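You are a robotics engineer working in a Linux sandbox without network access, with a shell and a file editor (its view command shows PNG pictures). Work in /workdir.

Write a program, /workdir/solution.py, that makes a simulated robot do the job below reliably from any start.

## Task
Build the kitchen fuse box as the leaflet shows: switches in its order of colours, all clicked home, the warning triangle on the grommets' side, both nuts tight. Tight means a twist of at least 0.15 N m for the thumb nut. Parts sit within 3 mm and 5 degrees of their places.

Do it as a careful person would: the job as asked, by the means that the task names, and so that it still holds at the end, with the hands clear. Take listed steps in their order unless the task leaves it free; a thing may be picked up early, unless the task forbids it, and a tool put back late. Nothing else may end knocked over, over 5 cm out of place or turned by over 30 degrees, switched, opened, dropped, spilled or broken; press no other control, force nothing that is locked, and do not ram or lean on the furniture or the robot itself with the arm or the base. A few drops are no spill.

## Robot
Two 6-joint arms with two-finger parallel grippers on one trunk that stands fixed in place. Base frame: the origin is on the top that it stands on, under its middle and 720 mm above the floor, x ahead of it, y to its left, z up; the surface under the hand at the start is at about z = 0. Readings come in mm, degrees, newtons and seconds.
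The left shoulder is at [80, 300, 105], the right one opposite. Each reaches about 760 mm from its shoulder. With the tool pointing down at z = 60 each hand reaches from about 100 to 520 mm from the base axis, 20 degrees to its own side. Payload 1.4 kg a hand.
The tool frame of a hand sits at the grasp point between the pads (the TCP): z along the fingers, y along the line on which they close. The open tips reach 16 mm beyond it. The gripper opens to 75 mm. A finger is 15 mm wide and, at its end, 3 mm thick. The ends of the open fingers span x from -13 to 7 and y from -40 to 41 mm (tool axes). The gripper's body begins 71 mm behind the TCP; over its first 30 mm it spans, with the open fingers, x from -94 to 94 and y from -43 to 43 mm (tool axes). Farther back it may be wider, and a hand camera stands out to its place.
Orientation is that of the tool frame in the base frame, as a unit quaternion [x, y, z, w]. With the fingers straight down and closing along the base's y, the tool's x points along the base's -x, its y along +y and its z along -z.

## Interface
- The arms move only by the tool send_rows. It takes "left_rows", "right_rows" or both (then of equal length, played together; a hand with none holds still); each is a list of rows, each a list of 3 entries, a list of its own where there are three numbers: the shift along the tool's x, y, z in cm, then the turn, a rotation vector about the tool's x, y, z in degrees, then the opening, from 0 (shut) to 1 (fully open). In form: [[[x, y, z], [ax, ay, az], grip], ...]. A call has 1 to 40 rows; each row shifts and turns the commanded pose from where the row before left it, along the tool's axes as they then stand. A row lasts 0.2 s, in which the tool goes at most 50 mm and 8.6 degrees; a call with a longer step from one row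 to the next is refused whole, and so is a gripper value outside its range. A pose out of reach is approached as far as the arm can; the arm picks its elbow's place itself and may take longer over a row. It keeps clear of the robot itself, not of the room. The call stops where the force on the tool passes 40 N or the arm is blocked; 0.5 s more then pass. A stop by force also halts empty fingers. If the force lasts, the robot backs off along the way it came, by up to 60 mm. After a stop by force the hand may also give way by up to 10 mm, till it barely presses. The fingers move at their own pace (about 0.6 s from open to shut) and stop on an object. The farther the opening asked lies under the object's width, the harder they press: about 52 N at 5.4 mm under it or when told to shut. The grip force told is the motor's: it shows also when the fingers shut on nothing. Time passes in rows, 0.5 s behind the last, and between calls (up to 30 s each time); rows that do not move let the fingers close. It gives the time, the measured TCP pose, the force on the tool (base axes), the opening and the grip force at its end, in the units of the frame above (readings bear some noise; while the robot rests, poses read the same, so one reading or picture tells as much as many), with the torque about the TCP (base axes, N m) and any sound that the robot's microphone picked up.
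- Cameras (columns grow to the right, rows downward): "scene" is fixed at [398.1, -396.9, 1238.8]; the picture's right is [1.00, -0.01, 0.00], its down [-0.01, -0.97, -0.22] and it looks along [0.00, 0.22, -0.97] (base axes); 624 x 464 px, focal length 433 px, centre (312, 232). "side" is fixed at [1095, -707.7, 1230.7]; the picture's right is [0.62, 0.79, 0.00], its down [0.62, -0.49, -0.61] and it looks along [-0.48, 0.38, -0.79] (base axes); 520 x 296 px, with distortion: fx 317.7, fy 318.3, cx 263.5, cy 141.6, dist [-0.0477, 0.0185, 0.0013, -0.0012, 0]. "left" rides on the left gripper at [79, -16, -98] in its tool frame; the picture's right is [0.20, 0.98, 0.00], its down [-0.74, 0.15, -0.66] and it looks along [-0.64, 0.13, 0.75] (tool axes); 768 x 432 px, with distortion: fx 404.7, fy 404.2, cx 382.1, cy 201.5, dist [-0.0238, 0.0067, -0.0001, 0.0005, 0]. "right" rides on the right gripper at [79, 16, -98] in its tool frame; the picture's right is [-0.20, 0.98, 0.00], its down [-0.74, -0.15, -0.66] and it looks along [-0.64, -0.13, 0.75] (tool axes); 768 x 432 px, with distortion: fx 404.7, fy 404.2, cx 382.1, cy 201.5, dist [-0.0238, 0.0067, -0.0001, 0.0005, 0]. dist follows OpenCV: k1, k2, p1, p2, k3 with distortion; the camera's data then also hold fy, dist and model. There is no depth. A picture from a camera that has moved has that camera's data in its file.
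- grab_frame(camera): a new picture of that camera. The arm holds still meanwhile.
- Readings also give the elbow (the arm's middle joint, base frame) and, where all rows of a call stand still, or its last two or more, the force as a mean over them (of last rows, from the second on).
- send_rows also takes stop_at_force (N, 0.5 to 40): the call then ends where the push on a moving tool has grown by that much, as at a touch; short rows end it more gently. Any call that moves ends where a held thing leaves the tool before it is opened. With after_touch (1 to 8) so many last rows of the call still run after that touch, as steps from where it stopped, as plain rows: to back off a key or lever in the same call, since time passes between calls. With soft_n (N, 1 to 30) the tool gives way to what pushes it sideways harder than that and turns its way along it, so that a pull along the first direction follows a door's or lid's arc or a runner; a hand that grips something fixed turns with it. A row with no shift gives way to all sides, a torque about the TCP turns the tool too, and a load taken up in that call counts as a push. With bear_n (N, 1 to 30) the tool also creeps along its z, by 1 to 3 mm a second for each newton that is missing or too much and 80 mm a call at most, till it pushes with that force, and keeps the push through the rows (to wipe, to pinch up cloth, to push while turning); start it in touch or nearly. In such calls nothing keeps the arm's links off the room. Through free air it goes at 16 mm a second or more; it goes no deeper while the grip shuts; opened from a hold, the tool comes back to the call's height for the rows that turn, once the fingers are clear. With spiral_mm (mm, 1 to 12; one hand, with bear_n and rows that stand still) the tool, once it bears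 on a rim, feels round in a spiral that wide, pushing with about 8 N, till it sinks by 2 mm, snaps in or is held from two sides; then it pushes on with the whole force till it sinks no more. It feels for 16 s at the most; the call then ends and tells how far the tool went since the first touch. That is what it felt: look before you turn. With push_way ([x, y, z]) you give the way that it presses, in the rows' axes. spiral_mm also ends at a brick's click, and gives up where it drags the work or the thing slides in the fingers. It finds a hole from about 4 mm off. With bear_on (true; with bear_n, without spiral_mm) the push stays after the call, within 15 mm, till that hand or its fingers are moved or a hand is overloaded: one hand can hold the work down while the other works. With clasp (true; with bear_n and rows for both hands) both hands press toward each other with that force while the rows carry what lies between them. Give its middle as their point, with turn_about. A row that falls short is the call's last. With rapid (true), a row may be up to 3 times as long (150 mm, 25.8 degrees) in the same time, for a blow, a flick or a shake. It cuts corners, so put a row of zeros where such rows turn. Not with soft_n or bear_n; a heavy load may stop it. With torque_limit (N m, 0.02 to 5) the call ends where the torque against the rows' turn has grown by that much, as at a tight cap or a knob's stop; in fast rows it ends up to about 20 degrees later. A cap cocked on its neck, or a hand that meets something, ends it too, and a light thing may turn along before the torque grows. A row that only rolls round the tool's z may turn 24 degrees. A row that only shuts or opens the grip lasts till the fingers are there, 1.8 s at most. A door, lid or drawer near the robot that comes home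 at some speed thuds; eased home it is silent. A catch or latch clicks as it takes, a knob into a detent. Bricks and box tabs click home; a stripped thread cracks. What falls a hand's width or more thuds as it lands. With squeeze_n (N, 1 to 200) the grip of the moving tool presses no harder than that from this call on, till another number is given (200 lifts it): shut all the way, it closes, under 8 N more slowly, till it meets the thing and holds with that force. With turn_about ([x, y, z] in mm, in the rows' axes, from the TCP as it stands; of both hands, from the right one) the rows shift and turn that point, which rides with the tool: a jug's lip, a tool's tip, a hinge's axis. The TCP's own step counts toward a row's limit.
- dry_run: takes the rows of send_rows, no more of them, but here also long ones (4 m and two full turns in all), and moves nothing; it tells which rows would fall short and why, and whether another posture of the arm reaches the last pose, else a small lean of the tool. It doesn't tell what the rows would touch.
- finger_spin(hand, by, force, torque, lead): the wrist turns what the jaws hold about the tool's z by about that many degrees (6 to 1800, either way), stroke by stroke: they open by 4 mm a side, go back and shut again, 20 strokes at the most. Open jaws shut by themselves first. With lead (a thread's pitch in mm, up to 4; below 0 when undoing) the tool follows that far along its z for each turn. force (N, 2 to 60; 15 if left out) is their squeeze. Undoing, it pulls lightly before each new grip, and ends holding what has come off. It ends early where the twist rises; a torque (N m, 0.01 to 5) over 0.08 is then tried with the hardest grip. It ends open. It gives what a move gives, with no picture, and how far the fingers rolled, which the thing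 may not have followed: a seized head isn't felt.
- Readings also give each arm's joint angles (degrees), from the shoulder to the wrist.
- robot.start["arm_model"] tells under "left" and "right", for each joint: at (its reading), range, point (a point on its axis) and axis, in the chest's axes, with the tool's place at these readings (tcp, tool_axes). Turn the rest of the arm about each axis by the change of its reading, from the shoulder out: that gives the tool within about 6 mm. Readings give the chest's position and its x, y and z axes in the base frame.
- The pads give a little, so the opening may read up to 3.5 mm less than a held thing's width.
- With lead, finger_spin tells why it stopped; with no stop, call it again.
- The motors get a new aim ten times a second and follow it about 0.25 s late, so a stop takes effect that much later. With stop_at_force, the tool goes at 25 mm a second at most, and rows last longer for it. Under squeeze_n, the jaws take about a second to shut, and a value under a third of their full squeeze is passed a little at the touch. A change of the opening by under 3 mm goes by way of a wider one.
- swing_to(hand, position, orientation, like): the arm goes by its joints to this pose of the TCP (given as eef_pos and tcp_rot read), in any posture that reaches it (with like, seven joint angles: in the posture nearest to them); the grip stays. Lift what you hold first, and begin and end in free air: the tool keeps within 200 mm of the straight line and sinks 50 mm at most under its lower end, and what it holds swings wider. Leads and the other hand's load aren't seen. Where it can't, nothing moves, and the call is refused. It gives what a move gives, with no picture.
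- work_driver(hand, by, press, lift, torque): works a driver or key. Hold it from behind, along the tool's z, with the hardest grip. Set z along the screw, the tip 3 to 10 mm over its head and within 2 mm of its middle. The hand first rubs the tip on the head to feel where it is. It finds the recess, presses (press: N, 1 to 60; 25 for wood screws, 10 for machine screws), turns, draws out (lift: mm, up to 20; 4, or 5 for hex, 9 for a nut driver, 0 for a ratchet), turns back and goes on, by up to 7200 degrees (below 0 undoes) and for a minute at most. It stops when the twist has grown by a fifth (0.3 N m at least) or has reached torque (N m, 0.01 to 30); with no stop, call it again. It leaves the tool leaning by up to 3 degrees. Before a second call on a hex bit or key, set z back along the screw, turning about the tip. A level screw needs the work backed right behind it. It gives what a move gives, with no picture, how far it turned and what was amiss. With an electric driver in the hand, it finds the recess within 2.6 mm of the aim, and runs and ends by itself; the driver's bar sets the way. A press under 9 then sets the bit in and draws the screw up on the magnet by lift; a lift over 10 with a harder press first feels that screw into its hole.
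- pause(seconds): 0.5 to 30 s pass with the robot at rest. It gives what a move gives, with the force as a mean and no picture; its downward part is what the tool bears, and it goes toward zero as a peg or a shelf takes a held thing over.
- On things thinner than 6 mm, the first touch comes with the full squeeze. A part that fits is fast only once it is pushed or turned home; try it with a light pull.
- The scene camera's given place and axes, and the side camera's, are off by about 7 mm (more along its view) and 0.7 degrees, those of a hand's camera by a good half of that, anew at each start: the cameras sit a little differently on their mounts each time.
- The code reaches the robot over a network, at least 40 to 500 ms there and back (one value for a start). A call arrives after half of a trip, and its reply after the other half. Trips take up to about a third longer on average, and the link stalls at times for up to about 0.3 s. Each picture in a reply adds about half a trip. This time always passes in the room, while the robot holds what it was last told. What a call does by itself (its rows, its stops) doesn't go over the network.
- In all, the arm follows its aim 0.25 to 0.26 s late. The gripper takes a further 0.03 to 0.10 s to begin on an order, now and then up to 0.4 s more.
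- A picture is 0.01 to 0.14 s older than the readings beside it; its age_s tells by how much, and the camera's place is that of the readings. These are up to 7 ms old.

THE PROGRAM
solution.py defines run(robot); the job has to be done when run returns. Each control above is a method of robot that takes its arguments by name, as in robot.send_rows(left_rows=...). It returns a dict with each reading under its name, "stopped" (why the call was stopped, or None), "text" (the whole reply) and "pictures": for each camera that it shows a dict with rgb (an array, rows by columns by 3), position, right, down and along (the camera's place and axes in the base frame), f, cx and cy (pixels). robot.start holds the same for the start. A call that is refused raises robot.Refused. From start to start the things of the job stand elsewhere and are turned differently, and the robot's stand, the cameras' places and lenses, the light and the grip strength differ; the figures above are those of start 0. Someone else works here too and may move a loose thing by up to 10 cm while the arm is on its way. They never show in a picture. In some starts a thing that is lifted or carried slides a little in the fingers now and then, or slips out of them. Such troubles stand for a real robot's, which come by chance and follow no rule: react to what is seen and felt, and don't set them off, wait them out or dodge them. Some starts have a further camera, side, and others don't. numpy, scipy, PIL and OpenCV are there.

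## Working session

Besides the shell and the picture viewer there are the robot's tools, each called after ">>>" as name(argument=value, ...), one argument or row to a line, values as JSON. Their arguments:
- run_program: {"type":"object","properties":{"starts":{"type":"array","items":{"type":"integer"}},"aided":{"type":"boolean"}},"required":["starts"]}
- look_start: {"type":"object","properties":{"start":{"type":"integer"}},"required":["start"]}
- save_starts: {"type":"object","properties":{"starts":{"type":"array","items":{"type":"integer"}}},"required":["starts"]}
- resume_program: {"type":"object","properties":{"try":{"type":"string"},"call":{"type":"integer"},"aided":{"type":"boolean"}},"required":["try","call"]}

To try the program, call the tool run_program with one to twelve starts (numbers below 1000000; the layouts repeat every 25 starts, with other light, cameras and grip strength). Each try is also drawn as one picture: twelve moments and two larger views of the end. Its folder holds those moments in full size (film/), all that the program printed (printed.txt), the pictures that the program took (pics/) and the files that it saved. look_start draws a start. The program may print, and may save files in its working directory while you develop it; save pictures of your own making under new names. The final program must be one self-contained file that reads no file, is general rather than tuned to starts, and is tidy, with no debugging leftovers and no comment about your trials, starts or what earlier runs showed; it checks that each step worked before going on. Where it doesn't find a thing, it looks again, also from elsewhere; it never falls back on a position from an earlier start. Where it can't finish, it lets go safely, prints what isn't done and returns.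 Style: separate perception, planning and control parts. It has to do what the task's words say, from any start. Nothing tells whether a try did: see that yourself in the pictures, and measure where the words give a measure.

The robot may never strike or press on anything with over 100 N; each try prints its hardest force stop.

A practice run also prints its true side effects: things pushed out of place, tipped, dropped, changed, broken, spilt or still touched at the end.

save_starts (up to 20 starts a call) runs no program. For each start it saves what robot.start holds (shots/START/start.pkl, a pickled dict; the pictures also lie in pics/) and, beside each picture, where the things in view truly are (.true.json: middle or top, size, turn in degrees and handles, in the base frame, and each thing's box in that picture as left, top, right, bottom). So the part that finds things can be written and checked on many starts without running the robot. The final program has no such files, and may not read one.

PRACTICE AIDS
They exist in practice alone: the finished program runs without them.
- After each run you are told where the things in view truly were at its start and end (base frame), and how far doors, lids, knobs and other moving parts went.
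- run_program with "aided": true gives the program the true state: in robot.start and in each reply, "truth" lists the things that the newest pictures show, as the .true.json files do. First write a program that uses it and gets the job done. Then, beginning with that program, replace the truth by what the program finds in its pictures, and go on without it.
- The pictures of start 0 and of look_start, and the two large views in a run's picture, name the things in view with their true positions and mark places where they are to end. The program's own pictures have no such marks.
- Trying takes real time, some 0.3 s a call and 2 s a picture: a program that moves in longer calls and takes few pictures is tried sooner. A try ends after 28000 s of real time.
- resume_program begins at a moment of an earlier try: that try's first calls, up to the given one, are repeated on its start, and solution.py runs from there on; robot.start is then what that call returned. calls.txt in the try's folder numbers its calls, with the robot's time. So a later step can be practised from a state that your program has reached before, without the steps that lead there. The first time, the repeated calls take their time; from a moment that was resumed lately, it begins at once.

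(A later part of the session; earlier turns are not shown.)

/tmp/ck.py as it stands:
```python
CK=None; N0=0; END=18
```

```bash
cd /workdir; cat src/45_space.py src/46_looking.py src/47_transfer.py
```

```text
# ======================================================================================================
# Planning: free space and paths
# ======================================================================================================


class Space:
    """The table and the things on it, as obstacles."""

    FAR = 30.0

    def __init__(self, things):
        self.things = []
        for thing in things:
            corners = apply(thing.pose, thing.shape.corners)
            self.things.append((thing.shape, inverse(thing.pose).astype(np.float32), corners.min(0), corners.max(0)))

    def room(self, centres, radii, table=True):
        """For each set of balls, with centres given as sets by 3 by balls, the least distance from the obstacles."""
        centres, radii = centres.astype(np.float32), radii.astype(np.float32)
        lows, highs = (centres - radii).min(2), (centres + radii).max(2)
        result = np.minimum(lows[:, 2], self.FAR) if table else np.full(len(centres), self.FAR, np.float32)
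        for shape, inward, low, high in self.things:
            near = np.flatnonzero(np.maximum(lows - high, low - highs).max(1) < result)
            if len(near):
                local = inward[:3, :3] @ centres[near] + inward[:3, 3:]
                middle, half = (v[:, None].astype(np.float32) for v in (shape.middle, shape.high - shape.middle))
                rows, which = np.nonzero((np.abs(local - middle) - half).max(1) - radii < result[near, None])
                if len(rows):
                    np.minimum.at(result, near[rows], shape.distance(local[rows, :, which]) - radii[which])
        return result.astype(float)

    def clearance(self, poses, balls, table=True):
        """For each pose, the least distance from the obstacles of balls (x, y, z, radius) that ride with it."""
        columns = np.vstack([balls.T[:3], np.ones(len(balls))], dtype=np.float32)
        return self.room(poses[:, :3].astype(np.float32) @ columns, balls[:, 3], table)


PARKED = np.array([-55, -20, 92, 72, 90, 0.0])
LINK_RADII = np.array([42, 42, 52, 48, 42, 42, 42, 45.0])


def link_centres(points):
    """Centres of balls that cover the upper arm and the forearm, from the points on the joints' axes."""
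    return np.stack([points[..., joint, :] + share * (points[..., joint + 1, :] - points[..., joint, :])
                     for joint, shares in ((1, (0.5, 0.75, 1)), (2, (0.2, 0.4, 0.6, 0.8, 1))) for share in shares], -2)


def from_rod(centres, start, end):
    along = (end - start)[..., None, :]
    share = np.clip(((centres - start[..., None, :]) * along).sum(-1) / (along ** 2).sum(-1), 0, 1)
    return np.linalg.norm(centres - start[..., None, :] - share[..., None] * along, axis=-1)


def body_clearance(model, joints, opening):
    """For an array of postures, about how far the arm is from its own body, the mast and the other arm when parked."""
    tool, points, _ = model.chain(joints)
    # A ball is x, y, z, radius and the share of the opening by which it moves along y.
    pairs = [(1, 10, 6, 12, 0.5), (-10, 2, -44, 26, 0.5), (-8, 43, -55, 30, 0), (-66, 40, -64, 34, 0)]
    balls = np.array([(x, side * y, z, radius, side * share) for x, y, z, radius, share in pairs for side in (-1, 1)]
                     + [(-37, 0, -123, 38, 0), (81, 17 if model.side == 'right' else -17, -110, 27, 0)])
    centres = apply(tool, balls[:, :3]) + (np.reshape(opening, (-1, 1)) * balls[:, 4])[..., None] * tool[:, None, :3, 1]
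    plates = [np.linalg.norm(np.maximum(np.abs(centres - model.base * [1, side, 1] + [3, 0, 0]) - [32, 104, 54], 0), axis=-1) for side in (1, -1)]
    own = plates + [from_rod(centres, np.array([0, 0, -50.0]), np.array([0, 0, 45.0])) - 45,
                    np.linalg.norm(centres - points[:, 1:2], axis=-1) - 40, from_rod(centres, points[:, 1], points[:, 2]) - 28]
    centres, radii = np.concatenate([centres, points[:, 4:], link_centres(points)], 1), np.r_[balls[:, 3], 45, 45, LINK_RADII]
    other = model.chain(PARKED)[1] * [1, -1, 1]
    foreign = [np.linalg.norm(centres[..., :2], axis=-1) - 20] + [from_rod(centres, *other[i:i + 2]) - 60 for i in (1, 2)]
    return np.minimum((np.min(own, 0) - balls[:, 3]).min(1), (np.min(foreign, 0) - radii).min(1))


def strain(hand, poses, opening):
    """For an array of tool poses, a cost that grows near the joints' limits and the robot's body; inf beyond them."""
    joints = hand.readings_for(poses)
    leeway = hand.model.leeway(joints)
    cost = np.full(leeway.shape, np.inf)
    reached = (leeway > 2.5) & (joints[..., 2] > 14)
    body = body_clearance(hand.model, joints[reached], np.broadcast_to(opening, cost.shape)[reached])
    stretch = np.maximum(45 - joints[reached][:, 2], 0) / 20
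    cost[reached] = np.where(body > 8, (np.maximum(9 - leeway[reached], 0) / 4) ** 2 + (np.maximum(24 - body, 0) / 8) ** 2 + stretch, np.inf)
    return cost


def swept(hand, a, b):
    """How far the hand and its load move between postures, roughly."""
    first, second = hand.model.forward(a), hand.model.forward(b)
    return np.linalg.norm(first[..., :3, 3] - second[..., :3, 3], axis=-1) + 1.5 * np.abs(a - b).max(-1)


def leaned(hand, pose, limit=45, leeway=4):
    """The posture for a pose, with the fingers leaning outward about the tool's point as little as reach demands."""
    axis = np.cross(unit((pose[:3, 3] - hand.model.base) * [1, 1, 0]), [0, 0, 1])
    joints = hand.readings_for(np.array([about(pose[:3, 3], turn(axis, angle)) @ pose for angle in np.linspace(0, limit, 16)]))
    reached = np.flatnonzero(hand.model.leeway(joints) > leeway)
    return joints[reached[0]] if len(reached) else None


def stepping_stones(hand, start, goal, spare, seed):
    """Postures above both ends of a path and high over the table, and a number of spare ones at random."""
    stones = []
    for joints in (start, goal):
        pose = hand.pose_at(joints)
        inward = unit((hand.model.base - pose[:3, 3]) * [1, 1, 0])
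        for rise, back in ((15, 0), (35, 0), (65, 0), (100, 0), (135, 0), (35, 40), (80, 70), (120, 120), (70, -50)):
            stones.append(leaned(hand, shift(*(inward * back + [0, 0, rise])) @ pose))
        stones.append(leaned(hand, pose @ shift(z=-45)))
    for share, middle in itertools.product((0, 0.5, 1), ([-15, 98, 72, 90], [-5, 75, 72, 90], [10, 62, 72, 90])):
        ends = start + share * (goal - start)
        stones.append(np.r_[ends[0], middle, ends[5]])
    stones = np.array([stone for stone in stones if stone is not None])
    random = np.random.default_rng(seed)
    pool = np.vstack([stones, start, goal])
    extra = pool[random.integers(len(pool), size=spare)] + random.normal(size=(spare, 6)) * [8, 8, 8, 10, 10, 20]
    stones = np.vstack([stones, extra])
    return stones[hand.model.leeway(stones) > 3]


def find_path(hand, space, balls, opening, goal):
    """Postures, one for each row of a call, that take the hand and its load to a goal; None where none is found.

    The path keeps a margin that grows with the distance from its ends, and it is slower where room is scarce.
    """
    def room(joints):
        links = link_centres(hand.model.chain(joints)[1]).swapaxes(1, 2)
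        return np.min([space.clearance(hand.pose_at(joints), balls), space.room(links, LINK_RADII),
                       np.maximum(body_clearance(hand.model, joints, opening) - 2, -1)], 0)

    def needed(joints):
        return np.min([np.minimum(0.6 * own, own - 0.5) + 0.12 * swept(hand, joints, end) for own, end in zip(own_room, ends)]
                      + [np.full(len(joints), 13.0)], 0)

    def leg(a, b):
        return a + np.linspace(0, 1, int(swept(hand, a, b) / 7) + 2)[:, None] * (b - a)

    ends = np.array([hand.joints, goal])
    own_room = room(ends)
    for spare in (0, 60, 250):
        stones = stepping_stones(hand, *ends, spare, spare)
        nodes = np.vstack([ends, stones[room(stones) > needed(stones)]])
        costs = swept(hand, nodes[:, None], nodes[None]) + 25
        checked = np.zeros(costs.shape, bool)
        for _ in range(250):
            lengths, before = dijkstra(costs, indices=0, return_predecessors=True)
            if lengths[1] > 1e5:
                break
            route = [1]
            while route[0] != 0:
                route.insert(0, before[route[0]])
            open_legs = [(i, j) for i, j in zip(route, route[1:]) if not checked[i, j]]
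            if not open_legs:
                postures = np.vstack([leg(nodes[i], nodes[j]) for i, j in zip(route, route[1:])])
                return paced(hand, postures, room(postures))
            for i, j in open_legs:
                postures = leg(nodes[i], nodes[j])
                free = room(postures)
                costs[i, j] = costs[j, i] = costs[i, j] * (1 + np.maximum(25 - free, 0).mean() / 10) if (free > needed(postures)).all() else 1e6
                checked[i, j] = checked[j, i] = True
    return None


def paced(hand, postures, room):
    """A path's postures spaced out in time: slowly at its ends and corners and near obstacles."""
    steps = swept(hand, postures[:-1], postures[1:])
    done = np.cumsum(steps)
    corners = np.r_[0, done[steps < 1e-6], done[-1]]
    speed = np.minimum(6 + 1.4 * np.maximum(room[1:], 0), 12 + 0.6 * np.abs(done[:, None] - corners).min(1))
    clock = np.r_[0, np.cumsum(np.maximum(steps / speed, np.abs(np.diff(postures, axis=0)).max(1) / 7) + 1e-6)]
    times = np.linspace(0, clock[-1], int(clock[-1]) + 2)[1:]
    return np.array([np.interp(times, clock, column) for column in postures.T]).T


# ======================================================================================================
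# Planning: where to look from
# ======================================================================================================

GAZES = unit([[0, -0.22, 1], [-0.5, -0.2, 1], [0.5, -0.2, 1]])
ATTITUDES = np.array([turn('z', heading) @ turn('y', pitch) @ turn('x', roll) @ DOWN for heading in range(0, 360, 20)
                      for pitch in range(-60, 49, 12) for roll in (-24, -12, 0, 12, 24)])


def viewpoints(hand, opening, space, things, points, distance, near, used=(), headroom=85):
    """Postures, best first, from which the hand's camera sees the points from about a distance.

    They lie close to a given posture, keep the fingers high and keep the camera off the places that were used.
    """
    attitude, gaze, factors = (a.ravel() for a in np.meshgrid(range(len(ATTITUDES)), range(len(GAZES)), [0.7, 0.85, 1, 1.2, 1.5, 2]))
    cameras = (ATTITUDES @ hand.camera.local)[attitude]
    rays = np.einsum('nij,nj->ni', cameras[:, :3, :3], GAZES[gaze])
    cameras[:, :3, 3] = points.mean(0) - rays * (distance * factors)[:, None]
    tools = cameras @ inverse(hand.camera.local)
    costs = strain(hand, tools, opening) + 4 * np.abs(np.log(factors)) + 1.5 * (gaze > 0) + 5 * (1 + rays[:, 2]) + 9 * np.maximum(rays[:, 2] + 0.75, 0)
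    costs += (np.maximum(headroom + 16 - tools[:, 2, 3], 0) / 15) ** 2
    for place in used:
        costs += 8 * np.exp(-(np.linalg.norm(cameras[:, :3, 3] - place, axis=1) / 130) ** 2)
    alive = np.flatnonzero(np.isfinite(costs))
    joints = hand.readings_for(tools[alive])
    costs = costs[alive] + swept(hand, joints, near) / 130
    order = np.argsort(costs)[:500]
    costs[order] += crowding(space.clearance(tools[alive[order]], hand_hull(opening, 8)) - 10, 18)
    options = []
    for index in sorted(order, key=costs.__getitem__)[:50]:
        if np.isinf(costs[index]) or (options and costs[index] > min(options)[0] + 1.5):
            break
        screens = things + [Thing(hand_shape(opening), tools[alive[index]])] + hand.links(joints[index])
        hidden = 1 - in_sight(hand.lens, cameras[alive[index]], screens, points).mean()
        options.append((costs[index] + 9 * hidden, index))
    return [joints[index] for _, index in sorted(options)]

# ======================================================================================================
# Planning: which hand takes a part how, and where it is set down on its way
# ======================================================================================================

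LIFT = shift(z=10)
SPARES = (13, 7)
LOOSE = 5
NUT_OPENING = 38
STROKE_STEP = 8


class Move:
    """One hand brings a part with one grasp to a target: its seat (in the box's frame) or a place on the table."""

    def __init__(self, hand, grasp, way, target, cost):
        self.hand, self.grasp, self.way, self.target, self.cost = hand, grasp, way, target, cost


def crowding(room, wanted):
    """Cost of having less room than wanted; inf with next to none."""
    return np.where(room > 0.4, 3 * (np.maximum(wanted - room, 0) / wanted) ** 2, np.inf)


def between(start, end, count):
    """Poses on the straight way from one pose to another, the end among them."""
    rotation = to_twist(inverse(start) @ end) * [0, 0, 0, 1, 1, 1]
    return np.array([shift(*(end - start)[:3, 3] * share) @ start @ from_twist(rotation * share) for share in np.linspace(0, 1, count + 1)[1:]])


def skin_balls(shape, pose=np.eye(4)):
    return np.pad(apply(pose, shape.skin), ((0, 0), (0, 1)))


def fingers_spare(space, pose, grasp):
    """How much wider than the part the fingers best open to take it at a pose, and the cost of the room left."""
    tool = pose @ grasp.pose
    tools = np.array([tool, *between(tool, tool @ grasp.back, 3), LIFT @ tool])
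    costs = [crowding(space.clearance(tools, hand_hull(grasp.opening(spare)), False).min(), 7) + (SPARES[0] - spare) / 5 for spare in SPARES]
    return SPARES[np.argmin(costs)], float(min(costs))


def seat_room(space, seat, tool, width):
    """The least room of the fingers on the last stretch into a seat, where the tool has the given pose, and as they let go."""
    tools = np.array([shift(z=rise) @ tool for rise in np.linspace(0, seat.entry[-1][2, 3], 4)])
    return min(space.clearance(tools, hand_hull(opening), False).min() for opening in (width - 2, width + LOOSE))


class Transfer:
    """Finds the cheapest chain of moves that brings a part to its seat.

    The graph's nodes are holds (a hand and a grasp) and places on the table; room is checked only along chains tried.
    Holds like those of moves that have failed cost more.
    """

    RELAY = 7.0

    def __init__(self, hands, space, box, seat, failed=()):
        self.hands, self.space, self.box, self.seat, self.kind = hands, space, box, seat, seat.kind
        self.holds = [(hand, grasp) for hand in hands for grasp in self.kind.grasps]
        self.tools = np.array([grasp.pose for grasp in self.kind.grasps])
        self.backs = np.array([grasp.back for grasp in self.kind.grasps])
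        self.own = np.array([grasp.cost + sum(2 + (move.grasp is grasp) for move in failed if move.hand is hand and gap(move.grasp.pose, grasp.pose)[1] < 25)
                             for hand, grasp in self.holds])
        self.lifting = self.own + [np.inf if grasp.weak else 0 for _, grasp in self.holds]
        self.seated = [seat.pose @ twin for twin in self.kind.twins]
        self.at_seat = np.array([self._seat_costs(pose) for pose in self.seated])
        if seat.way == 'screw':
            self.at_seat += 12 * np.minimum(self.at_seat / 6, 1).mean(0) - 4
        self.places, self.at_places = [], np.zeros((0, len(self.holds)))
        self.checked = set()

    def _strain(self, variants, usable):
        """For each hold the worst strain over variants of the tool poses, which are arrays ending in grasps by 4 by 4."""
        costs = []
        for hand in self.hands:
            cost = np.where(np.broadcast_to(usable, variants[0].shape[:-2]), 0.0, np.inf)
            openings = np.broadcast_to([grasp.opening(SPARES[0]) for grasp in self.kind.grasps], cost.shape)
            for poses in variants:
                alive = np.isfinite(cost)
                cost[alive] = np.maximum(cost[alive], strain(hand, poses[alive], openings[alive]))
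            costs.append(cost)
        return np.concatenate(costs, -1)

    def _seat_costs(self, pose):
        variants = [self.box @ offset @ pose @ self.tools for offset in (np.eye(4), self.seat.entry[-1])]
        slants = np.array([grasp.slant for grasp in self.kind.grasps])
        penalty = (slants / (30 if self.seat.way == 'screw' else 60)) ** 2
        return self._strain(variants, slants < 62) + np.tile(penalty, len(self.hands))

    def _table_costs(self, poses):
        """For poses that are alike but for their place and heading on the table, the costs of all holds."""
        tools = poses[:, None] @ self.tools
        hulls = [hand_hull(grasp.opening(SPARES[0])) for grasp in self.kind.grasps]
        heights = np.array([(hull[:, :3] @ tool[2, :3] + tool[2, 3] - hull[:, 3]).min() for tool, hull in zip(tools[0], hulls)])
        slants = np.degrees(np.arccos(np.clip(-tools[0, :, 2, 2], -1, 1)))
        extra = crowding(heights, 2.5) + (slants / 50) ** 2
        return self._strain([tools, tools @ self.backs, LIFT @ tools], np.isfinite(extra)) + np.tile(extra, len(self.hands))

    def _add_places(self, poses, limit):
        """Adds up to so many of the poses as places, where the part has room."""
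        poses = poses[np.random.default_rng(0).permutation(len(poses))[:4 * limit]]
        room = self.space.clearance(poses, skin_balls(self.kind.shape), False)
        chosen = np.flatnonzero(room > 9)[:limit]
        if len(chosen):
            self.places += list(poses[chosen])
            self.at_places = np.vstack([self.at_places, self._table_costs(poses[chosen]) + (Space.FAR - room[chosen, None]) / 20])

    def _add_free_places(self, rests):
        """Places between the arms and in open ground before each, at a number of headings."""
        spots = np.array([(x, y, 0) for x in range(140, 441, 50) for y in range(-560, 561, 40)], float)
        reach = np.min([np.linalg.norm(spots - hand.model.base, axis=1) for hand in self.hands], 0)
        room = self.space.clearance(np.array([shift(*spot) for spot in spots]), np.array([[0, 0, 5, 25.0]]), False)
        shared, open_ground = (room > 0) & (np.abs(spots[:, 1]) < 130), (room >= Space.FAR) & (spots[:, 1] % 80 == 0)
        spots = spots[(shared | open_ground) & (reach > 150) & (reach < 430) & (np.abs(spots[:, 1] - self.box[1, 3]) < 520)]
        for rest in rests:
            self._add_places(np.array([planar(x, y, yaw) @ rest for x, y, _ in spots for yaw in range(0, 360, 30)]), 300)

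    def first_move(self, pose):
        """The first move of the best chain from a pose on the table; None where there is no chain."""
        at_start = self._table_costs(pose[None])[0]
        direct = self._search(pose, at_start + self.lifting, 0)
        if direct and direct.cost < self.RELAY + 3:
            return direct
        upright = pose[2, 2] > 0.9 and self.kind.steady[0] is self.kind.rests[0]
        self._add_free_places(self.kind.steady[:1] if upright else self.kind.steady)
        return self._search(pose, at_start + self.lifting, 3) or self._drag(pose, at_start + self.own)

    def onward_move(self, hand, grasp, seated):
        """Where a hand that holds the part already should take it; to the seat only if seated allows it."""
        self._add_free_places(self.kind.steady)
        holding = np.array([0 if hold == (hand, grasp) else np.inf for hold in self.holds])
        return self._search(None, holding, 3, 0 if seated else 1)

    def aside_move(self, pose, away_from):
        """A move to a free place well away from a point."""
        self._add_free_places([rest for rest in self.kind.steady if rest[2, :3] @ pose[2, :3] > 0.9])
        far = np.linalg.norm(np.array(self.places)[:, :2, 3] - away_from[:2], axis=1) > 260
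        self.at_places[~far] = np.inf
        return self._search(pose, self._table_costs(pose[None])[0] + self.lifting, 3, 1)

    def _drag(self, pose, at_start):
        """A short slide over the table to a place from which a chain goes on."""
        first = len(self.places)
        steps = [planar(x, y, 0) @ about(pose[:3, 3], turn('z', yaw)) @ pose for yaw in (0, -25, 25, -50, 50)
                 for x, y in itertools.product(range(-150, 151, 30), repeat=2)]
        self._add_places(np.array(steps), 400)
        balls = skin_balls(self.kind.shape)
        least = min(5, self.space.clearance(pose[None], balls, False)[0] - 1)
        barred = np.zeros(self.at_places.shape)
        barred[:first] = np.inf
        barred[first:] += np.array([[sum(gap(pose, place)) / 60] for place in self.places[first:]]).reshape(-1, 1)
        for _ in range(300):
            move = self._search(pose, at_start, 3, 1, barred)
            if move is None:
                return None
            index, hold = next(i for i, place in enumerate(self.places) if place is move.target), self.holds.index((move.hand, move.grasp))
            poses = between(pose, move.target, 16)
            tools = poses @ move.grasp.pose
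            if self.space.clearance(poses, balls, False).min() < least:
                barred[index] = np.inf
            elif self.space.clearance(tools, hand_hull(move.grasp.width), False).min() < 2 or np.isinf(strain(move.hand, tools, move.grasp.width)).any():
                barred[index, hold] = np.inf
            else:
                return Move(move.hand, move.grasp, 'drag', move.target, move.cost)
        return None

    def _search(self, pose, at_start, most, least=0, first_leg=0.0):
        """The first move of the cheapest chain with so many stops at most and least; first_leg adds to the first stop's costs."""
        count, at_start, started = len(self.tools), at_start.copy(), set()
        for _ in range(3000):
            total, links = self._cheapest(at_start, most if self.places else 0, least, first_leg)
            if not links:
                return None
            fresh = [link for link in links if (*link[:2], link[2] % count) not in self.checked | started]
            if not fresh:
                (_, _, hold), (where, index, _) = links[:2]
                return Move(*self.holds[hold], where, (self.seated if where == 'seat' else self.places)[index], total)
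            where, index, hold = fresh[0]
            (started if where == 'start' else self.checked).add((where, index, hold % count))
            grasp, alike = self.holds[hold][1], slice(hold % count, None, count)
            if where == 'seat':
                room = seat_room(self.space, self.seat, self.box @ self.seated[index] @ grasp.pose, grasp.width)
                self.at_seat[index, alike] += crowding(room, 3)
            elif where == 'place':
                self.at_places[index, alike] += fingers_spare(self.space, self.places[index], grasp)[1]
            elif pose is not None:
                at_start[alike] += fingers_spare(self.space, pose, grasp)[1]
        return None

    def _cheapest(self, at_start, most, least, first_leg):
        """Total cost and links (where, index, hold) of the cheapest chain; no links where there is none."""
        onward = self.at_seat.min(0)
        totals, steps = [at_start + onward + (np.inf if least else 0)], []
        for stops in range(most):
            if min(total.min() for total in totals) < (stops + 1) * self.RELAY:
                break
            usable = np.flatnonzero(np.isfinite(onward + self.lifting))
            if not len(usable):
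                break
            taking = self.at_places[:, usable] + (onward + self.lifting)[usable]
            leaving = self.at_places + taking.min(1, keepdims=True) + self.RELAY
            steps.append((leaving, usable[taking.argmin(1)]))
            onward = leaving.min(0)
            totals.append(at_start + ((leaving + first_leg).min(0) if np.ndim(first_leg) else onward))
        stops, hold = np.unravel_index(np.argmin(totals), np.shape(totals))
        if np.isinf(totals[stops][hold]):
            return np.inf, []
        total, links = float(totals[stops][hold]), [('start', 0, hold)]
        for leaving, taken in steps[:stops][::-1]:
            place = (leaving[:, hold] + (first_leg[:, hold] if np.ndim(first_leg) and len(links) == 1 else 0)).argmin()
            links += [('place', place, hold), ('place', place, taken[place])]
            hold = taken[place]
        return total, links + [('seat', self.at_seat[:, hold].argmin(), hold)]


def pressing_attitude(hand, space, spot):
    """The best turn of the shut hand for pressing down on a spot; None where it cannot get there."""
    attitudes = ATTITUDES[ATTITUDES[:, 2, 2] < -0.75]
    tools = shift(*spot) @ attitudes @ shift(*-FINGERTIP)
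    costs = np.maximum(strain(hand, shift(z=-8) @ tools, 0), strain(hand, shift(z=20) @ tools, 0)) + 30 * (1 + attitudes[:, 2, 2])
    order = np.argsort(costs)[:60]
    costs = costs[order] + crowding(space.clearance(shift(z=4) @ tools[order], hand_hull(0)), 4)
    return attitudes[order[costs.argmin()]] if np.isfinite(costs.min()) else None


def stroke(hand, space, nut, grip):
    """Poses of the tool along the longest clockwise sweep about a nut's axis for which it has reach and room.

    The grip is the tool's pose in the nut's frame.
    """
    poses = np.array([nut @ turn('z', -angle) @ grip for angle in range(0, 360, STROKE_STEP)])
    free = np.isfinite(strain(hand, poses, NUT_OPENING) + strain(hand, shift(z=12) @ poses, NUT_OPENING))
    free &= space.clearance(shift(z=3) @ poses, hand_hull(NUT_OPENING)) > 1
    lengths = [np.argmin(np.roll(free, -first)) for first in range(len(poses))]
    return np.roll(poses, -np.argmax(lengths), 0)[:max(lengths)]


def turning_hold(hands, space, kind, nut):
    """The hand and the grasp with the longest and most upright strokes on a nut at a pose."""
    holds = [(hand, grasp) for hand in hands for grasp in kind.grasps if grasp.pose[1, 1] > 0.999]
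    return max(holds, key=lambda hold: len(stroke(hold[0], space, nut, hold[1].pose)) / (1 + (hold[1].slant / 20) ** 2))
```

```bash
cd /workdir; cat dev/x_dev.py; cat dev/mk.sh dev/t.sh dev/ed.py; cat dev/cs.py | head -80; ls runs | tail -20
```

```text
# ---------------- development wrapper (not part of the final program) ----------------
import pickle, time, io, base64, zlib, traceback, sys
np.set_printoptions(precision=2,suppress=True,linewidth=200)
def fmt(t): return np.round(np.array(t)*[1,1,1,57.3,57.3,57.3],2)
class Rec:
    def __init__(s,r): s.r=r; s.start=r.start; s.Refused=r.Refused; s.log=[('start',{},r.start,None)]; s.n=0; s.t=0; s.truth=r.start.get('truth'); s.wall=0; s.seen=list(s.truth or [])
    def __getattr__(s,n):
        f=getattr(s.r,n)
        def call(**k):
            t0=time.time()
            try: o=f(**k)
            except s.Refused as e: s.n+=1; s.log.append((n,k,'refused',s.n)); print('REFUSED',n,e); raise
            s.wall+=time.time()-t0; s.n+=1; s.t=o.get('t',s.t)
            s.log.append((n,k,{a:b for a,b in o.items() if a!='pictures'},s.n))
            if n=='grab_frame':
                s.truth=o.get('truth')
                for t in s.truth or []: s.seen=[u for u in s.seen if not(u['name']==t['name'] and (t['name'] not in('thumb nut','cable grommet') or np.linalg.norm(np.subtract(u['centre'],t['centre']))<15))]+[t]
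            extra=[l for l in o['text'].split('\n') if not l.startswith(('t:','left_','right_','chest','truth'))]
            if n not in('send_rows','grab_frame','swing_to') or o.get('stopped') or o.get('heard') or 'out of reach' in o['text']: print(f'    [{s.n}] {n}',{a:b for a,b in k.items() if 'rows' not in a},o.get('stopped'),o.get('heard'),[e[:300] for e in extra[:4]])
            return o
        return call
    def save(s): pickle.dump(s.log,open('log.pkl','wb'))
G=globals(); D={}
def named(job):
    t={'robot':job.world.robot}
    for k,v in G.items():
        if isinstance(v,type) and v.__module__==Job.__module__: t['c'+k]=v
    for k in [s.kind for s in job.seats]+[s.kind.holder for s in job.seats if s.kind.holder]: t['k'+k.name]=k; t['s'+k.name]=k.shape
    return t
def dump(job,name):
    ids={id(v):k for k,v in named(job).items()}
    class P(pickle.Pickler):
        def persistent_id(s,o): return ids.get(id(o))
        def reducer_override(s,o):
            if isinstance(o,(Shape,View)): return (object.__new__,(type(o),),{k:v for k,v in o.__dict__.items() if k not in('edges','skin','_planes','rgb','bareness')})
            if type(o).__module__==Job.__module__: return (object.__new__,(type(o),),o.__dict__)
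            return NotImplemented
    b=io.BytesIO(); P(b).dump(job); open(name,'wb').write(zlib.compress(b.getvalue()))
def load(data,robot):
    class J: pass
    j=J(); j.seats=leaflet_seats(); j.world=J(); j.world.robot=robot; t=named(j)
    class U(pickle.Unpickler):
        def persistent_load(s,k): return t[k]
    job=U(io.BytesIO(zlib.decompress(data))).load()
    for s,f in zip(job.seats,j.seats): s.__dict__.update({k:v for k,v in f.__dict__.items() if k not in('part','home')}); s.__dict__.setdefault('home',s.part is not None)
    return job
def wrap(cls,name,before=None,after=None):
    f=getattr(cls,name)
    def g(s,*a,**k):
        if before: before(s,*a,**k)
        r=f(s,*a,**k)
        if after: after(s,r,*a,**k)
        return r
    setattr(cls,name,g)
def nm(p): return p.kind.name if p.kind else 'box' if p is D['job'].world.box else 'scenery'
def match(kind,name): return kind.name==name or (kind.name.endswith('breaker') and name.startswith(kind.name.split()[0]) and name.endswith('breaker'))
def vs_truth(p):
    ts=[t for t in D['r'].seen if p.kind and match(p.kind,t['name'])]
    if not ts: return ''
    t=min(ts,key=lambda t:np.linalg.norm(p.middle-t['centre'])); return f"est-true {(p.middle-t['centre']).round(1)} yaw {(yaw_of(p.pose)-t['yaw']+90)%180-90:.1f} tilt {t['tilt']}"
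def tag(): return f"[{D['r'].n} t={D['r'].t:.0f}]"
def state(w):
    tg=D.get('target'); rp=w.arm.reply
    off=fmt(to_twist(inverse(w.world.box.pose@shift(*tg[:3,3]))@w.load.pose@inverse(shift(*-tg[:3,3])@tg))) if w.load and tg is not None else ''
    return f"{tag()} off {off} F {rp[w.hand.side+'_contact_force']} w {w.hand.opening} {w.arm.heard}"
def wk(arm): return D['job'].workers[arm.hand]
def install():
    def refined(s,r,v,p,*a,**k):
        if r.size and not(r.good and (D.get('quiet') or (p.parent is None and p is not D.get('part')))): print(f'    {tag()} fit',nm(p),r,fmt(r.twist),'' if r.good else 'BAD',vs_truth(p))
    wrap(World,'refine',after=refined)
    wrap(World,'add',after=lambda s,p,*a: print(f'    {tag()} ADD',nm(p),p.middle.round(),p.pose[2,:3].round(),f'{p.score:.2f}',vs_truth(p)))
    wrap(World,'forget',lambda s,p: print(f'    {tag()} FORGET',nm(p),p.middle.round(),f'{p.score:.2f}'))
    wrap(Job,'survey',lambda s,k,n: print(f'  {tag()} survey',n,[k.name for k in s.world.missing(k)][:5]),lambda s,r,k,n: print(f'  {tag()} surveyed, missing',[k.name for k in s.world.missing(s.world.kinds)],f"wall {time.time()-D['t0']:.0f} robot {D['r'].wall:.0f}"))
    wrap(Ground,'next_target',after=lambda s,r,*a: print(f'    {tag()} target',r.mean(0).round()))
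    wrap(Worker,'calibrate',after=lambda s,r: print(f'  {tag()} calibrated',s.hand.offset.value,s.world.box.pose[:3,3],f'{yaw_of(s.world.box.pose):.1f}'))
    wrap(Worker,'take',lambda s,p,g,*a: (D.update(target=None,part=p),print(f'  {tag()} take {nm(p)} {p.middle.round()} {s.hand.side} slant {g.slant:.0f} width {g.width} at {g.pose[:3,3]}')),lambda s,r,p,g,*a: print(f'  {tag()} width {s.hand.opening}'))
    wrap(Worker,'insert',lambda s,seat,t: (D.update(target=t),print(f'  {tag()} insert')),lambda s,r,seat,t: print(f'  {tag()} SEATED',seat.kind.name,seat.home,fmt(seat.miss(seat.part.local))))
    wrap(Worker,'set_down',lambda s,pl: (D.update(target=None),print(f'  {tag()} set down at',pl[:3,3],pl[2,:3])))
    wrap(Worker,'drag',lambda s,pl: print(f'  {tag()} drag to',pl[:3,3],yaw_of(pl)))
    wrap(Worker,'inspect',after=lambda s,r,seat: print(f'  {tag()} MISS',seat.kind.name,seat.home,None if r is None else fmt(r)))
    wrap(Worker,'press',lambda s,seat,a: print(f'  {tag()} press',s.hand.side))
    wrap(Worker,'tighten',lambda s,seat,g: print(f'  {tag()} tighten',s.hand.side,f'{g.slant:.0f}'))
    wrap(Arm,'settle',after=lambda s,r,*a: print(f'    settled {r:.2f}',state(wk(s))))
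    wrap(Arm,'push',after=lambda s,r,p,f,*a: print(f'    push {f}',state(wk(s))))
    wrap(Arm,'sweep',after=lambda s,r,p,*a: print(f'    sweep {len(p)} tight {r} M',s.reply[s.side+'_moment'],'j6 %.0f'%s.hand.joints[5],s.reply[s.side+'_grasp_force'],state(wk(s))))
    wrap(Job,'fill',lambda s,seat,*a: (dump(s,f"ck_{s.seats.index(seat)}_{D['r'].n+D.get('n0',0)}.bin"),print(f"{tag()} === seat {s.seats.index(seat)} {seat.kind.name} wall {time.time()-D['t0']:.0f} robot {D['r'].wall:.0f}")))
def begin(robot,ck=None,n0=0):
    r=Rec(robot); D.update(r=r,t0=time.time(),n0=n0); install()
    D['job']=job=load(base64.b64decode(ck),r) if ck else Job(r)
    return job,r
def report(job):
    for p in job.world.parts: print('  PART',nm(p),p.middle.round(),f'{p.score:.2f}',p.proven,vs_truth(p))
    print('  stands',[t.pose[:2,3].round() for t in job.world.scenery],'fences',len(job.world.fences))
def run(robot):
    out=sys.stdout; sys.stdout=open('trace.txt','w',buffering=1)
    job,r=begin(robot,CK,N0)
    try:
        try:
            if not CK: D['quiet']=1; job.prepare(); D['quiet']=0; report(job)
            for seat in job.seats[:END]:
                if seat not in job.done: job.fill(seat)
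            dump(job,f"ck_{END}_{r.n+N0}.bin")
        except Trouble as trouble: print(f'Stopped, as {trouble}.')
        if END>=18: job.finish()
    except Exception: traceback.print_exc(file=sys.stdout)
    finally: print(tag(),f"wall {time.time()-D['t0']:.0f} robot {D['r'].wall:.0f}"); r.save(); sys.stdout=out; L=open('trace.txt').read().split('\n'); print(f"done {len(job.done)} retries {sum(l.startswith('Trying') for l in L)}",*[l[:160] for l in L[-3:]],sep='|')
#!/bin/bash
# mk.sh END [checkpoint.bin]
cd /workdir
if [ -n "$2" ]; then N0=$(basename $2 .bin | awk -F_ '{print $NF}'); echo "CK='$(base64 -w0 $2)'; N0=$N0; END=$1" > /tmp/ck.py; echo "resume at call $N0"; else echo "CK=None; N0=0; END=$1" > /tmp/ck.py; fi
dev/build.sh dev/x_dev.py /tmp/ck.py
#!/bin/bash
# t.sh RUN FROM TO [width]
sed -n "/$2/,/$3/p" /workdir/runs/$1/trace.txt | sed 's/  */ /g; s/edges //; s/colours //; s/est-true/ET/; s/ tilt 0$//; s/\[ /[/g; s/(right hand): the torque.*//; s/send_rows {} //; s/\[0. 0. 1.\]/up/; s/ t=[0-9]*//' | cut -c1-${4:-150}
def _p(f): return f if f.startswith('/') else '/workdir/'+f if '/' in f else '/workdir/src/'+f
def sub(f,a,b,n=1):
    s=open(_p(f)).read(); assert s.count(a)>=1,(f,a); open(_p(f),'w').write(s.replace(a,b) if n==0 else s.replace(a,b,n))
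def cut(f,a,b,new):
    s=open(_p(f)).read(); i=s.index(a); j=s.index(b,i+1) if b else len(s); open(_p(f),'w').write(s[:i]+new+s[j:])
import sys; ARGS=sys.argv[1:]; sys.argv=sys.argv[:1]; exec(open('/workdir/dev/ck.py').read())
KINDS={k.name:k for k in dict.fromkeys(s.kind for s in leaflet_seats())}; KINDS['comb holder']=KINDS['busbar comb'].holder
SH={n:k.shape for n,k in KINDS.items()}; SH['box']=base_shape(); STAND=stand_shape()
def cases(pat='*',test=lambda c:True):
    C=[]
    for f in sorted(glob.glob(f'/tmp/cases/{pat}.pkl')):
        for c in pickle.load(open(f,'rb')):
            c['run']=os.path.basename(f)[:-4].replace('_start','.')
            if test(c): C.append(c)
    return C
def scene(c):
    v=View(dict(c['lens'],rgb=cv2.imread(c['file'])[:,:,::-1]),c['gains']); v.pose=c['pose']
    oth=[Thing(hand_shape(round(a,1)),p) for a,p in c['hands']]+[Thing(SH[n],p) for n,p in c['parts']]+([Thing(SH['box'],c['box'])] if c['name']!='box' else [])+[Thing(STAND,p) for p in c['scenery']]
    return v,oth
def refit(c,shape=None):
    v,oth=scene(c); shape=shape or SH[c['name']]
    f=align(v,Thing(shape,c['thing']),oth,c['prior'],np.zeros(6) if c['guess'] is None else to_twist(inverse(c['thing'])@c['guess']))
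    return f,v,Thing(shape,c['thing']@from_twist(f.twist)),oth
def sheet(C,out='view/a.png',n=250,cols=6,shape=None,pad=15):
    ims=[]
    for c in C:
        f,v,t,oth=refit(c,shape and shape(c)); im=overlay(v,t,oth,n,pad); cv2.putText(im,f"{c['run']} {c['n']} e{f.support:.2f} c{f.cover:.2f}",(3,14),0,0.45,(0,255,255),1); ims.append(im)
    cv2.imwrite(out,mont(ims,cols))
015_start0
016_start0
017_start0
018_start0
019_start0
020_start0
021_start0
022_start0
023_start0
024_start0
025_start0
026_start0
027_start0
027_start1
027_start2
027_start3
028_start0
028_start1
028_start2
028_start6
```

```bash
cd /workdir; grep -n "thumb nut\|tighten\|sweep" runs/028_start1/trace.txt | head -150 | cut -c1-220
```

```text
20:    [54 t=170] ADD thumb nut [ 311. -582.    9.] [0. 0. 1.] 1.06 
43:    [94 t=302] ADD thumb nut [ 120. -449.    9.] [0. 0. 1.] 1.31 
57:  PART thumb nut [ 309. -583.    8.] 1.22 True 
64:  PART thumb nut [ 122. -448.    9.] 1.31 True 
196:    [291 t=750] fit thumb nut edges 0.15 of 90, colours 0.28 [ 0.24  0.14 -0.86  0.08 -0.11 -0.16] BAD 
197:    [291 t=750] fit thumb nut edges 0.18 of 90, colours 0.28 [ 2.13  4.07 -0.19  0.01 -0.    0.02] BAD 
199:    [294 t=757] fit thumb nut edges 0.17 of 87, colours 0.39 [ 2.24  3.51 -0.33  0.05 -0.04 -1.05] BAD 
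200:    [294 t=757] fit thumb nut edges 0.17 of 87, colours 0.39 [ 2.39  3.75 -0.32  0.05 -0.03 -1.81] BAD 
228:    [345 t=870] fit thumb nut edges 0.29 of 89, colours 0.45 [ 2.1   3.44  0.44  0.01 -0.04 -4.22] BAD 
229:    [345 t=870] fit thumb nut edges 0.29 of 89, colours 0.46 [ 2.11  3.44  0.45  0.06 -0.06 -4.69] BAD 
230:    [345 t=870] FORGET thumb nut [ 120. -447.    9.] 0.71
238:  [362 t=903] survey 5 ['thumb nut']
245:  [384 t=954] surveyed, missing ['thumb nut'] wall 1053 robot 801
248:    [388 t=971] ADD thumb nut [ 126. -443.    9.] [0. 0. 1.] 1.10 
369:    [610 t=1468] fit thumb nut edges 0.06 of 63, colours 0.32 [-0.2   0.01  0.14 -0.02  0.01  0.03] BAD 
499:    [827 t=1930] fit thumb nut edges 0.13 of 27, colours 0.46 [-0.14 -1.67  0.3  -0.22 -0.01 -0.26] BAD 
500:    [827 t=1930] fit thumb nut edges 0.15 of 26, colours 0.49 [ 0.1  -1.85  0.05 -0.07 -0.01 -0.17] BAD 
501:    [827 t=1930] fit thumb nut edges 0.16 of 68, colours 0.74 [-0.76 -2.63 -0.23 -0.3   0.12 -0.04] BAD 
503:    [830 t=1936] fit thumb nut edges 0.27 of 70, colours 0.61 [-1.08 -1.37  0.   -0.07  0.01 -1.28] BAD 
504:    [830 t=1936] fit thumb nut edges 0.27 of 70, colours 0.61 [-1.08 -1.39  0.01 -0.1   0.   -2.29] BAD 
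523:[869 t=2008] === seat 15 thumb nut wall 2289 robot 1879
524:  [869 t=2008] take thumb nut [ 305. -584.    8.] right slant 11 width 24 at [-2.06  0.75 22.29]
525:    [872 t=2017] fit thumb nut edges 0.59 of 80, colours 0.73 [-0.67 -1.14  1.21 -0.12  0.11  0.38]  
526:    [875 t=2024] fit thumb nut edges 0.61 of 89, colours 0.78 [-1.56 -0.09  0.06  0.16  0.32  1.11]  
531:    [883 t=2042] fit thumb nut edges 0.65 of 71, colours 0.91 [ 1.73 -0.68 -0.7  -0.86 -0.89 -0.04]  
532:    [885 t=2044] fit thumb nut edges 0.67 of 72, colours 0.91 [ 0.2  -0.19 -0.19 -0.3  -0.11  0.01]  
535:    sweep 29 tight False M [-0.03, 0.01, 0.02] j6 109 51.7 [890 t=2060] off [ -1.85  -0.98   5.96  -0.36   0.06 -27.49] F [1.2, 0.8, 0.5] w 23.3 
538:  [894 t=2067] SEATED thumb nut False [-1.93 -0.9   6.05 -0.32  0.14 -0.  ]
540:    [897 t=2071] fit thumb nut edges 0.78 of 82, colours 0.77 [ 0.74 -0.95  3.39 -0.02 -0.34 -0.25]  
541:  [897 t=2071] MISS thumb nut False [-0.85 -1.49  8.84 -0.22 -0.17 -0.  ]
542:  [897 t=2071] tighten right 0
543:    [900 t=2082] fit thumb nut edges 0.84 of 82, colours 0.90 [ 2.78  0.78 -1.28  0.13  0.64 -0.36]  
546:    sweep 30 tight True M [0.05, -0.12, 0.02] j6 -78 13.8 [904 t=2091] off  F [-0.4, -0.3, -0.1] w 24.4 
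547:    [908 t=2096] fit thumb nut edges 0.83 of 82, colours 0.90 [ 0.02  0.19  0.05  0.05 -0.01 -0.08]  
549:    sweep 31 tight False M [-0.04, 0.05, -0.02] j6 -80 52.2 [912 t=2110] off  F [0.1, 2.0, 0.3] w 23.7 
551:    sweep 30 tight False M [0.12, -0.07, 0.03] j6 108 12.8 [919 t=2130] off  F [-0.8, -0.5, 0.0] w 24.1 
552:    [923 t=2140] fit thumb nut edges 0.80 of 82, colours 0.89 [ 0.32 -0.02 -0.27  0.18 -0.07 -0.04]  
554:    sweep 30 tight True M [0.09, -0.09, -0.04] j6 108 14.3 [927 t=2154] off  F [-1.4, -1.0, -1.7] w 24.2 
555:    [931 t=2164] fit thumb nut edges 0.80 of 82, colours 0.90 [ 0.16 -0.07 -0.84  0.05 -0.01 -0.01]  
557:    sweep 31 tight False M [-0.08, -0.08, -0.04] j6 -80 52.1 [935 t=2178] off  F [-2.3, -1.5, 0.0] w 23.6 
559:    sweep 30 tight False M [0.09, -0.1, -0.01] j6 108 13.3 [942 t=2197] off  F [-0.5, -0.4, -0.1] w 23.9 
560:    [946 t=2207] fit thumb nut edges 0.78 of 83, colours 0.89 [-0.07 -0.01 -0.79  0.03 -0.02 -0.06]  
563:    sweep 30 tight True M [0.11, -0.26, 0.01] j6 -103 14.1 [950 t=2214] off  F [-0.5, 0.3, 0.4] w 23.6 
564:    [954 t=2218] fit thumb nut edges 0.78 of 82, colours 0.90 [-0.19  0.16  0.28  0.02  0.01 -0.08]  
567:    sweep 31 tight True M [-0.11, 0.0, -0.02] j6 -104 51.8 [958 t=2225] off  F [-0.8, 0.4, 0.1] w 23.4 
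568:    [962 t=2229] fit thumb nut edges 0.74 of 82, colours 0.88 [ 0.27 -0.17  0.22 -0.   -0.03  0.01]  
570:    sweep 31 tight False M [0.11, -0.21, -0.02] j6 -80 51.8 [966 t=2244] off  F [-0.7, -0.1, 0.1] w 23.6 
571:    [970 t=2249] fit thumb nut edges 0.81 of 82, colours 0.90 [ 0.32 -0.13 -0.01  0.05 -0.01 -0.05]  
573:    sweep 30 tight False M [0.02, -0.05, 0.03] j6 108 13.7 [974 t=2264] off  F [1.1, 0.6, 0.3] w 24.3 
576:    sweep 30 tight True M [-0.04, 0.06, 0.02] j6 56 13.2 [981 t=2289] off  F [0.9, 0.8, 0.3] w 23.9 
577:    [985 t=2297] fit thumb nut edges 0.79 of 82, colours 0.89 [-0.18  0.09 -0.46 -0.01 -0.04  0.01]  
579:    sweep 31 tight False M [0.05, -0.1, 0.03] j6 -80 52.1 [989 t=2310] off  F [0.1, -0.6, -0.5] w 23.1 
580:    [993 t=2314] fit thumb nut edges 0.76 of 82, colours 0.88 [-0.14  0.07 -0.36 -0.01 -0.04  0.01]  
582:    sweep 30 tight False M [-0.06, 0.09, 0.01] j6 108 13.3 [997 t=2331] off  F [0.9, -0.5, -0.7] w 23.9 
584:    sweep 30 tight False M [0.08, 0.07, 0.04] j6 108 13.2 [1004 t=2358] off  F [1.1, -0.6, -0.5] w 24.0 
587:    sweep 30 tight True M [-0.12, 0.18, 0.06] j6 87 14.7 [1011 t=2383] off  F [2.4, 0.6, -0.3] w 24.3 
588:    [1015 t=2392] fit thumb nut edges 0.76 of 82, colours 0.88 [-0.03  0.08 -1.56 -0.    0.02 -0.03]  
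591:    sweep 31 tight True M [0.22, -0.09, 0.02] j6 -111 52.0 [1019 t=2398] off  F [-0.4, -0.4, 0.4] w 23.5 
592:    [1023 t=2402] fit thumb nut edges 0.77 of 82, colours 0.90 [ 0.23 -0.1  -0.34  0.04  0.01 -0.05]  
595:    sweep 31 tight True M [0.04, -0.03, -0.04] j6 -110 52.2 [1027 t=2407] off  F [0.3, 0.0, 0.0] w 23.7 
596:    [1031 t=2411] fit thumb nut edges 0.77 of 82, colours 0.88 [-0.1  -0.1   0.23 -0.   -0.03  0.01]  
597:    [1035 t=2418] fit thumb nut edges 0.75 of 68, colours 0.76 [-0.68 -0.13  3.86  1.38 -0.35  0.08]  
598:  [1035 t=2418] MISS thumb nut True [-0.19 -0.85  2.98  1.03  0.94 -0.  ]
599:[1035 t=2418] === seat 16 thumb nut wall 2674 robot 2250
600:  [1035 t=2418] take thumb nut [ 120. -448.    9.] right slant 0 width 24 at [ 0.   0.  22.5]
601:    [1039 t=2434] fit thumb nut edges 0.62 of 82, colours 0.86 [-0.34  1.14  0.19 -0.02  0.08 -0.6 ]  
602:    [1042 t=2440] fit thumb nut edges 0.60 of 82, colours 0.85 [ 1.56  2.02  0.62  0.27 -0.25 -1.33]  
607:    [1051 t=2462] fit thumb nut edges 0.82 of 66, colours 0.94 [ 0.11  0.12 -0.25 -0.5   0.46 -0.02]  
608:    [1053 t=2464] fit thumb nut edges 0.78 of 67, colours 0.95 [-0.01 -0.04 -0.04 -0.07  0.08 -0.05]  
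611:    [1059 t=2474] fit thumb nut edges 0.76 of 67, colours 0.95 [ 0.02  0.01 -0.    0.04 -0.03  0.07]  
615:    sweep 32 tight True M [-0.1, 0.08, -0.08] j6 -104 52.5 [1065 t=2484] off [   2.05    1.1     7.22    0.05    1.   -123.32] F [0.1, 1.4, -2.0] w 23.9 
618:  [1069 t=2490] SEATED thumb nut False [ 2.84  1.59  8.94  0.82  0.32 -0.  ]
619:    [1072 t=2494] fit thumb nut edges 0.91 of 82, colours 0.94 [-1.83  0.95  2.12  0.07  0.11  0.1 ]  
620:  [1072 t=2494] MISS thumb nut False [ 2.15  3.48 10.91  0.93  0.36 -0.  ]
621:Trying again, as the thumb nut sits badly.
622:  [1072 t=2494] take thumb nut [ 265. -267.  107.] right slant 0 width 24 at [ 0.  -0.  22.5]
623:    [1075 t=2498] fit thumb nut edges 0.85 of 82, colours 0.89 [0.05 0.23 0.88 0.11 0.51 0.79]  
624:    [1078 t=2505] fit thumb nut edges 0.93 of 82, colours 0.95 [ 2.88 -3.72 -2.52  0.28 -0.77 -0.67]  
629:    [1086 t=2520] fit thumb nut edges 0.80 of 67, colours 0.94 [-0.89 -0.15 -2.17 -0.03  0.04  0.01]  
630:    [1088 t=2523] fit thumb nut edges 0.78 of 66, colours 0.94 [-0.07  0.   -0.15  0.04 -0.06 -0.  ]  
633:    sweep 31 tight False M [-0.15, -0.34, 0.03] j6 108 52.1 [1092 t=2537] off [ -2.13   0.38   6.61   0.42  -0.1  160.6 ] F [-1.0, 1.1, -2.9] w 23.2 
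636:  [1096 t=2544] SEATED thumb nut False [-1.6   0.57  6.7   0.16  0.26  0.  ]
637:    [1099 t=2548] fit thumb nut edges 0.87 of 82, colours 0.89 [-0.06 -1.68  3.54  0.83 -0.52  0.01]  
638:  [1099 t=2548] MISS thumb nut False [-0.93  2.15  9.93 -0.48  1.02  0.  ]
639:  [1099 t=2548] tighten right 0
640:    [1102 t=2558] fit thumb nut edges 0.89 of 82, colours 0.96 [-2.56 -0.13 -2.69 -0.06  0.05 -0.35]  
643:    sweep 32 tight True M [0.09, -0.11, 0.11] j6 -108 14.6 [1106 t=2566] off  F [0.0, -1.3, 0.2] w 23.7 
644:    [1110 t=2570] fit thumb nut edges 0.85 of 82, colours 0.95 [-0.58  0.13 -0.11 -0.11  0.17 -0.32]  
646:    sweep 31 tight False M [0.04, -0.05, 0.01] j6 -80 51.9 [1114 t=2584] off  F [-0.5, -0.1, 1.3] w 23.1 
648:    sweep 32 tight False M [0.08, -0.11, 0.0] j6 112 13.0 [1121 t=2605] off  F [-1.2, -2.3, -1.2] w 23.4 
649:    [1125 t=2616] fit thumb nut edges 0.87 of 82, colours 0.95 [ 0.16  0.45 -0.63  0.07  0.16  0.3 ]  
651:    sweep 32 tight False M [0.04, -0.12, -0.04] j6 113 13.8 [1129 t=2629] off  F [-1.1, -1.0, -1.3] w 24.0 
653:    sweep 32 tight False M [0.03, -0.15, 0.0] j6 112 13.1 [1136 t=2654] off  F [-1.8, -0.7, 0.0] w 24.0 
655:    sweep 32 tight False M [0.01, -0.16, -0.03] j6 112 13.3 [1143 t=2679] off  F [-1.3, -0.5, 0.9] w 23.8 
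656:    [1147 t=2690] fit thumb nut edges 0.87 of 82, colours 0.95 [-0.03  0.19 -1.79 -0.01  0.07 -0.03]  
658:    sweep 32 tight False M [-0.05, -0.06, 0.05] j6 113 14.2 [1151 t=2704] off  F [-0.8, -1.1, 0.7] w 23.6 
660:    sweep 32 tight False M [0.05, -0.07, 0.0] j6 112 12.9 [1158 t=2730] off  F [-1.6, -0.6, -2.6] w 23.8 
662:    sweep 32 tight False M [0.05, -0.14, -0.02] j6 113 12.8 [1165 t=2757] off  F [-1.0, -0.8, 0.4] w 24.2 
663:    [1169 t=2767] fit thumb nut edges 0.89 of 82, colours 0.96 [-0.59  0.44 -2.57  0.06  0.05 -0.01]  
665:    sweep 32 tight True M [0.0, 0.05, -0.02] j6 112 12.4 [1173 t=2781] off  F [0.7, -0.1, -0.3] w 24.3 
666:    [1177 t=2792] fit thumb nut edges 0.89 of 82, colours 0.96 [-0.16 -0.02 -0.44 -0.09  0.   -0.04]  
669:    sweep 31 tight True M [0.14, -0.46, 0.03] j6 -99 52.6 [1181 t=2803] off  F [-1.8, -0.7, -0.3] w 23.8 
670:    [1185 t=2808] fit thumb nut edges 0.91 of 82, colours 0.97 [-0.3   0.03 -0.3   0.04  0.06  0.11]  
673:    sweep 31 tight True M [0.03, -0.05, -0.03] j6 -101 52.1 [1189 t=2817] off  F [1.0, -0.7, -0.5] w 23.6 
674:    [1193 t=2821] fit thumb nut edges 0.88 of 82, colours 0.96 [ 0.18  0.08  0.41 -0.05  0.01  0.06]  
675:    [1197 t=2828] fit thumb nut edges 0.76 of 80, colours 0.79 [-0.74  0.63  2.53 -0.41  0.34  0.05]  
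676:  [1197 t=2828] MISS thumb nut True [ 0.5  -0.82  2.34 -0.09 -0.02  0.  ]
```

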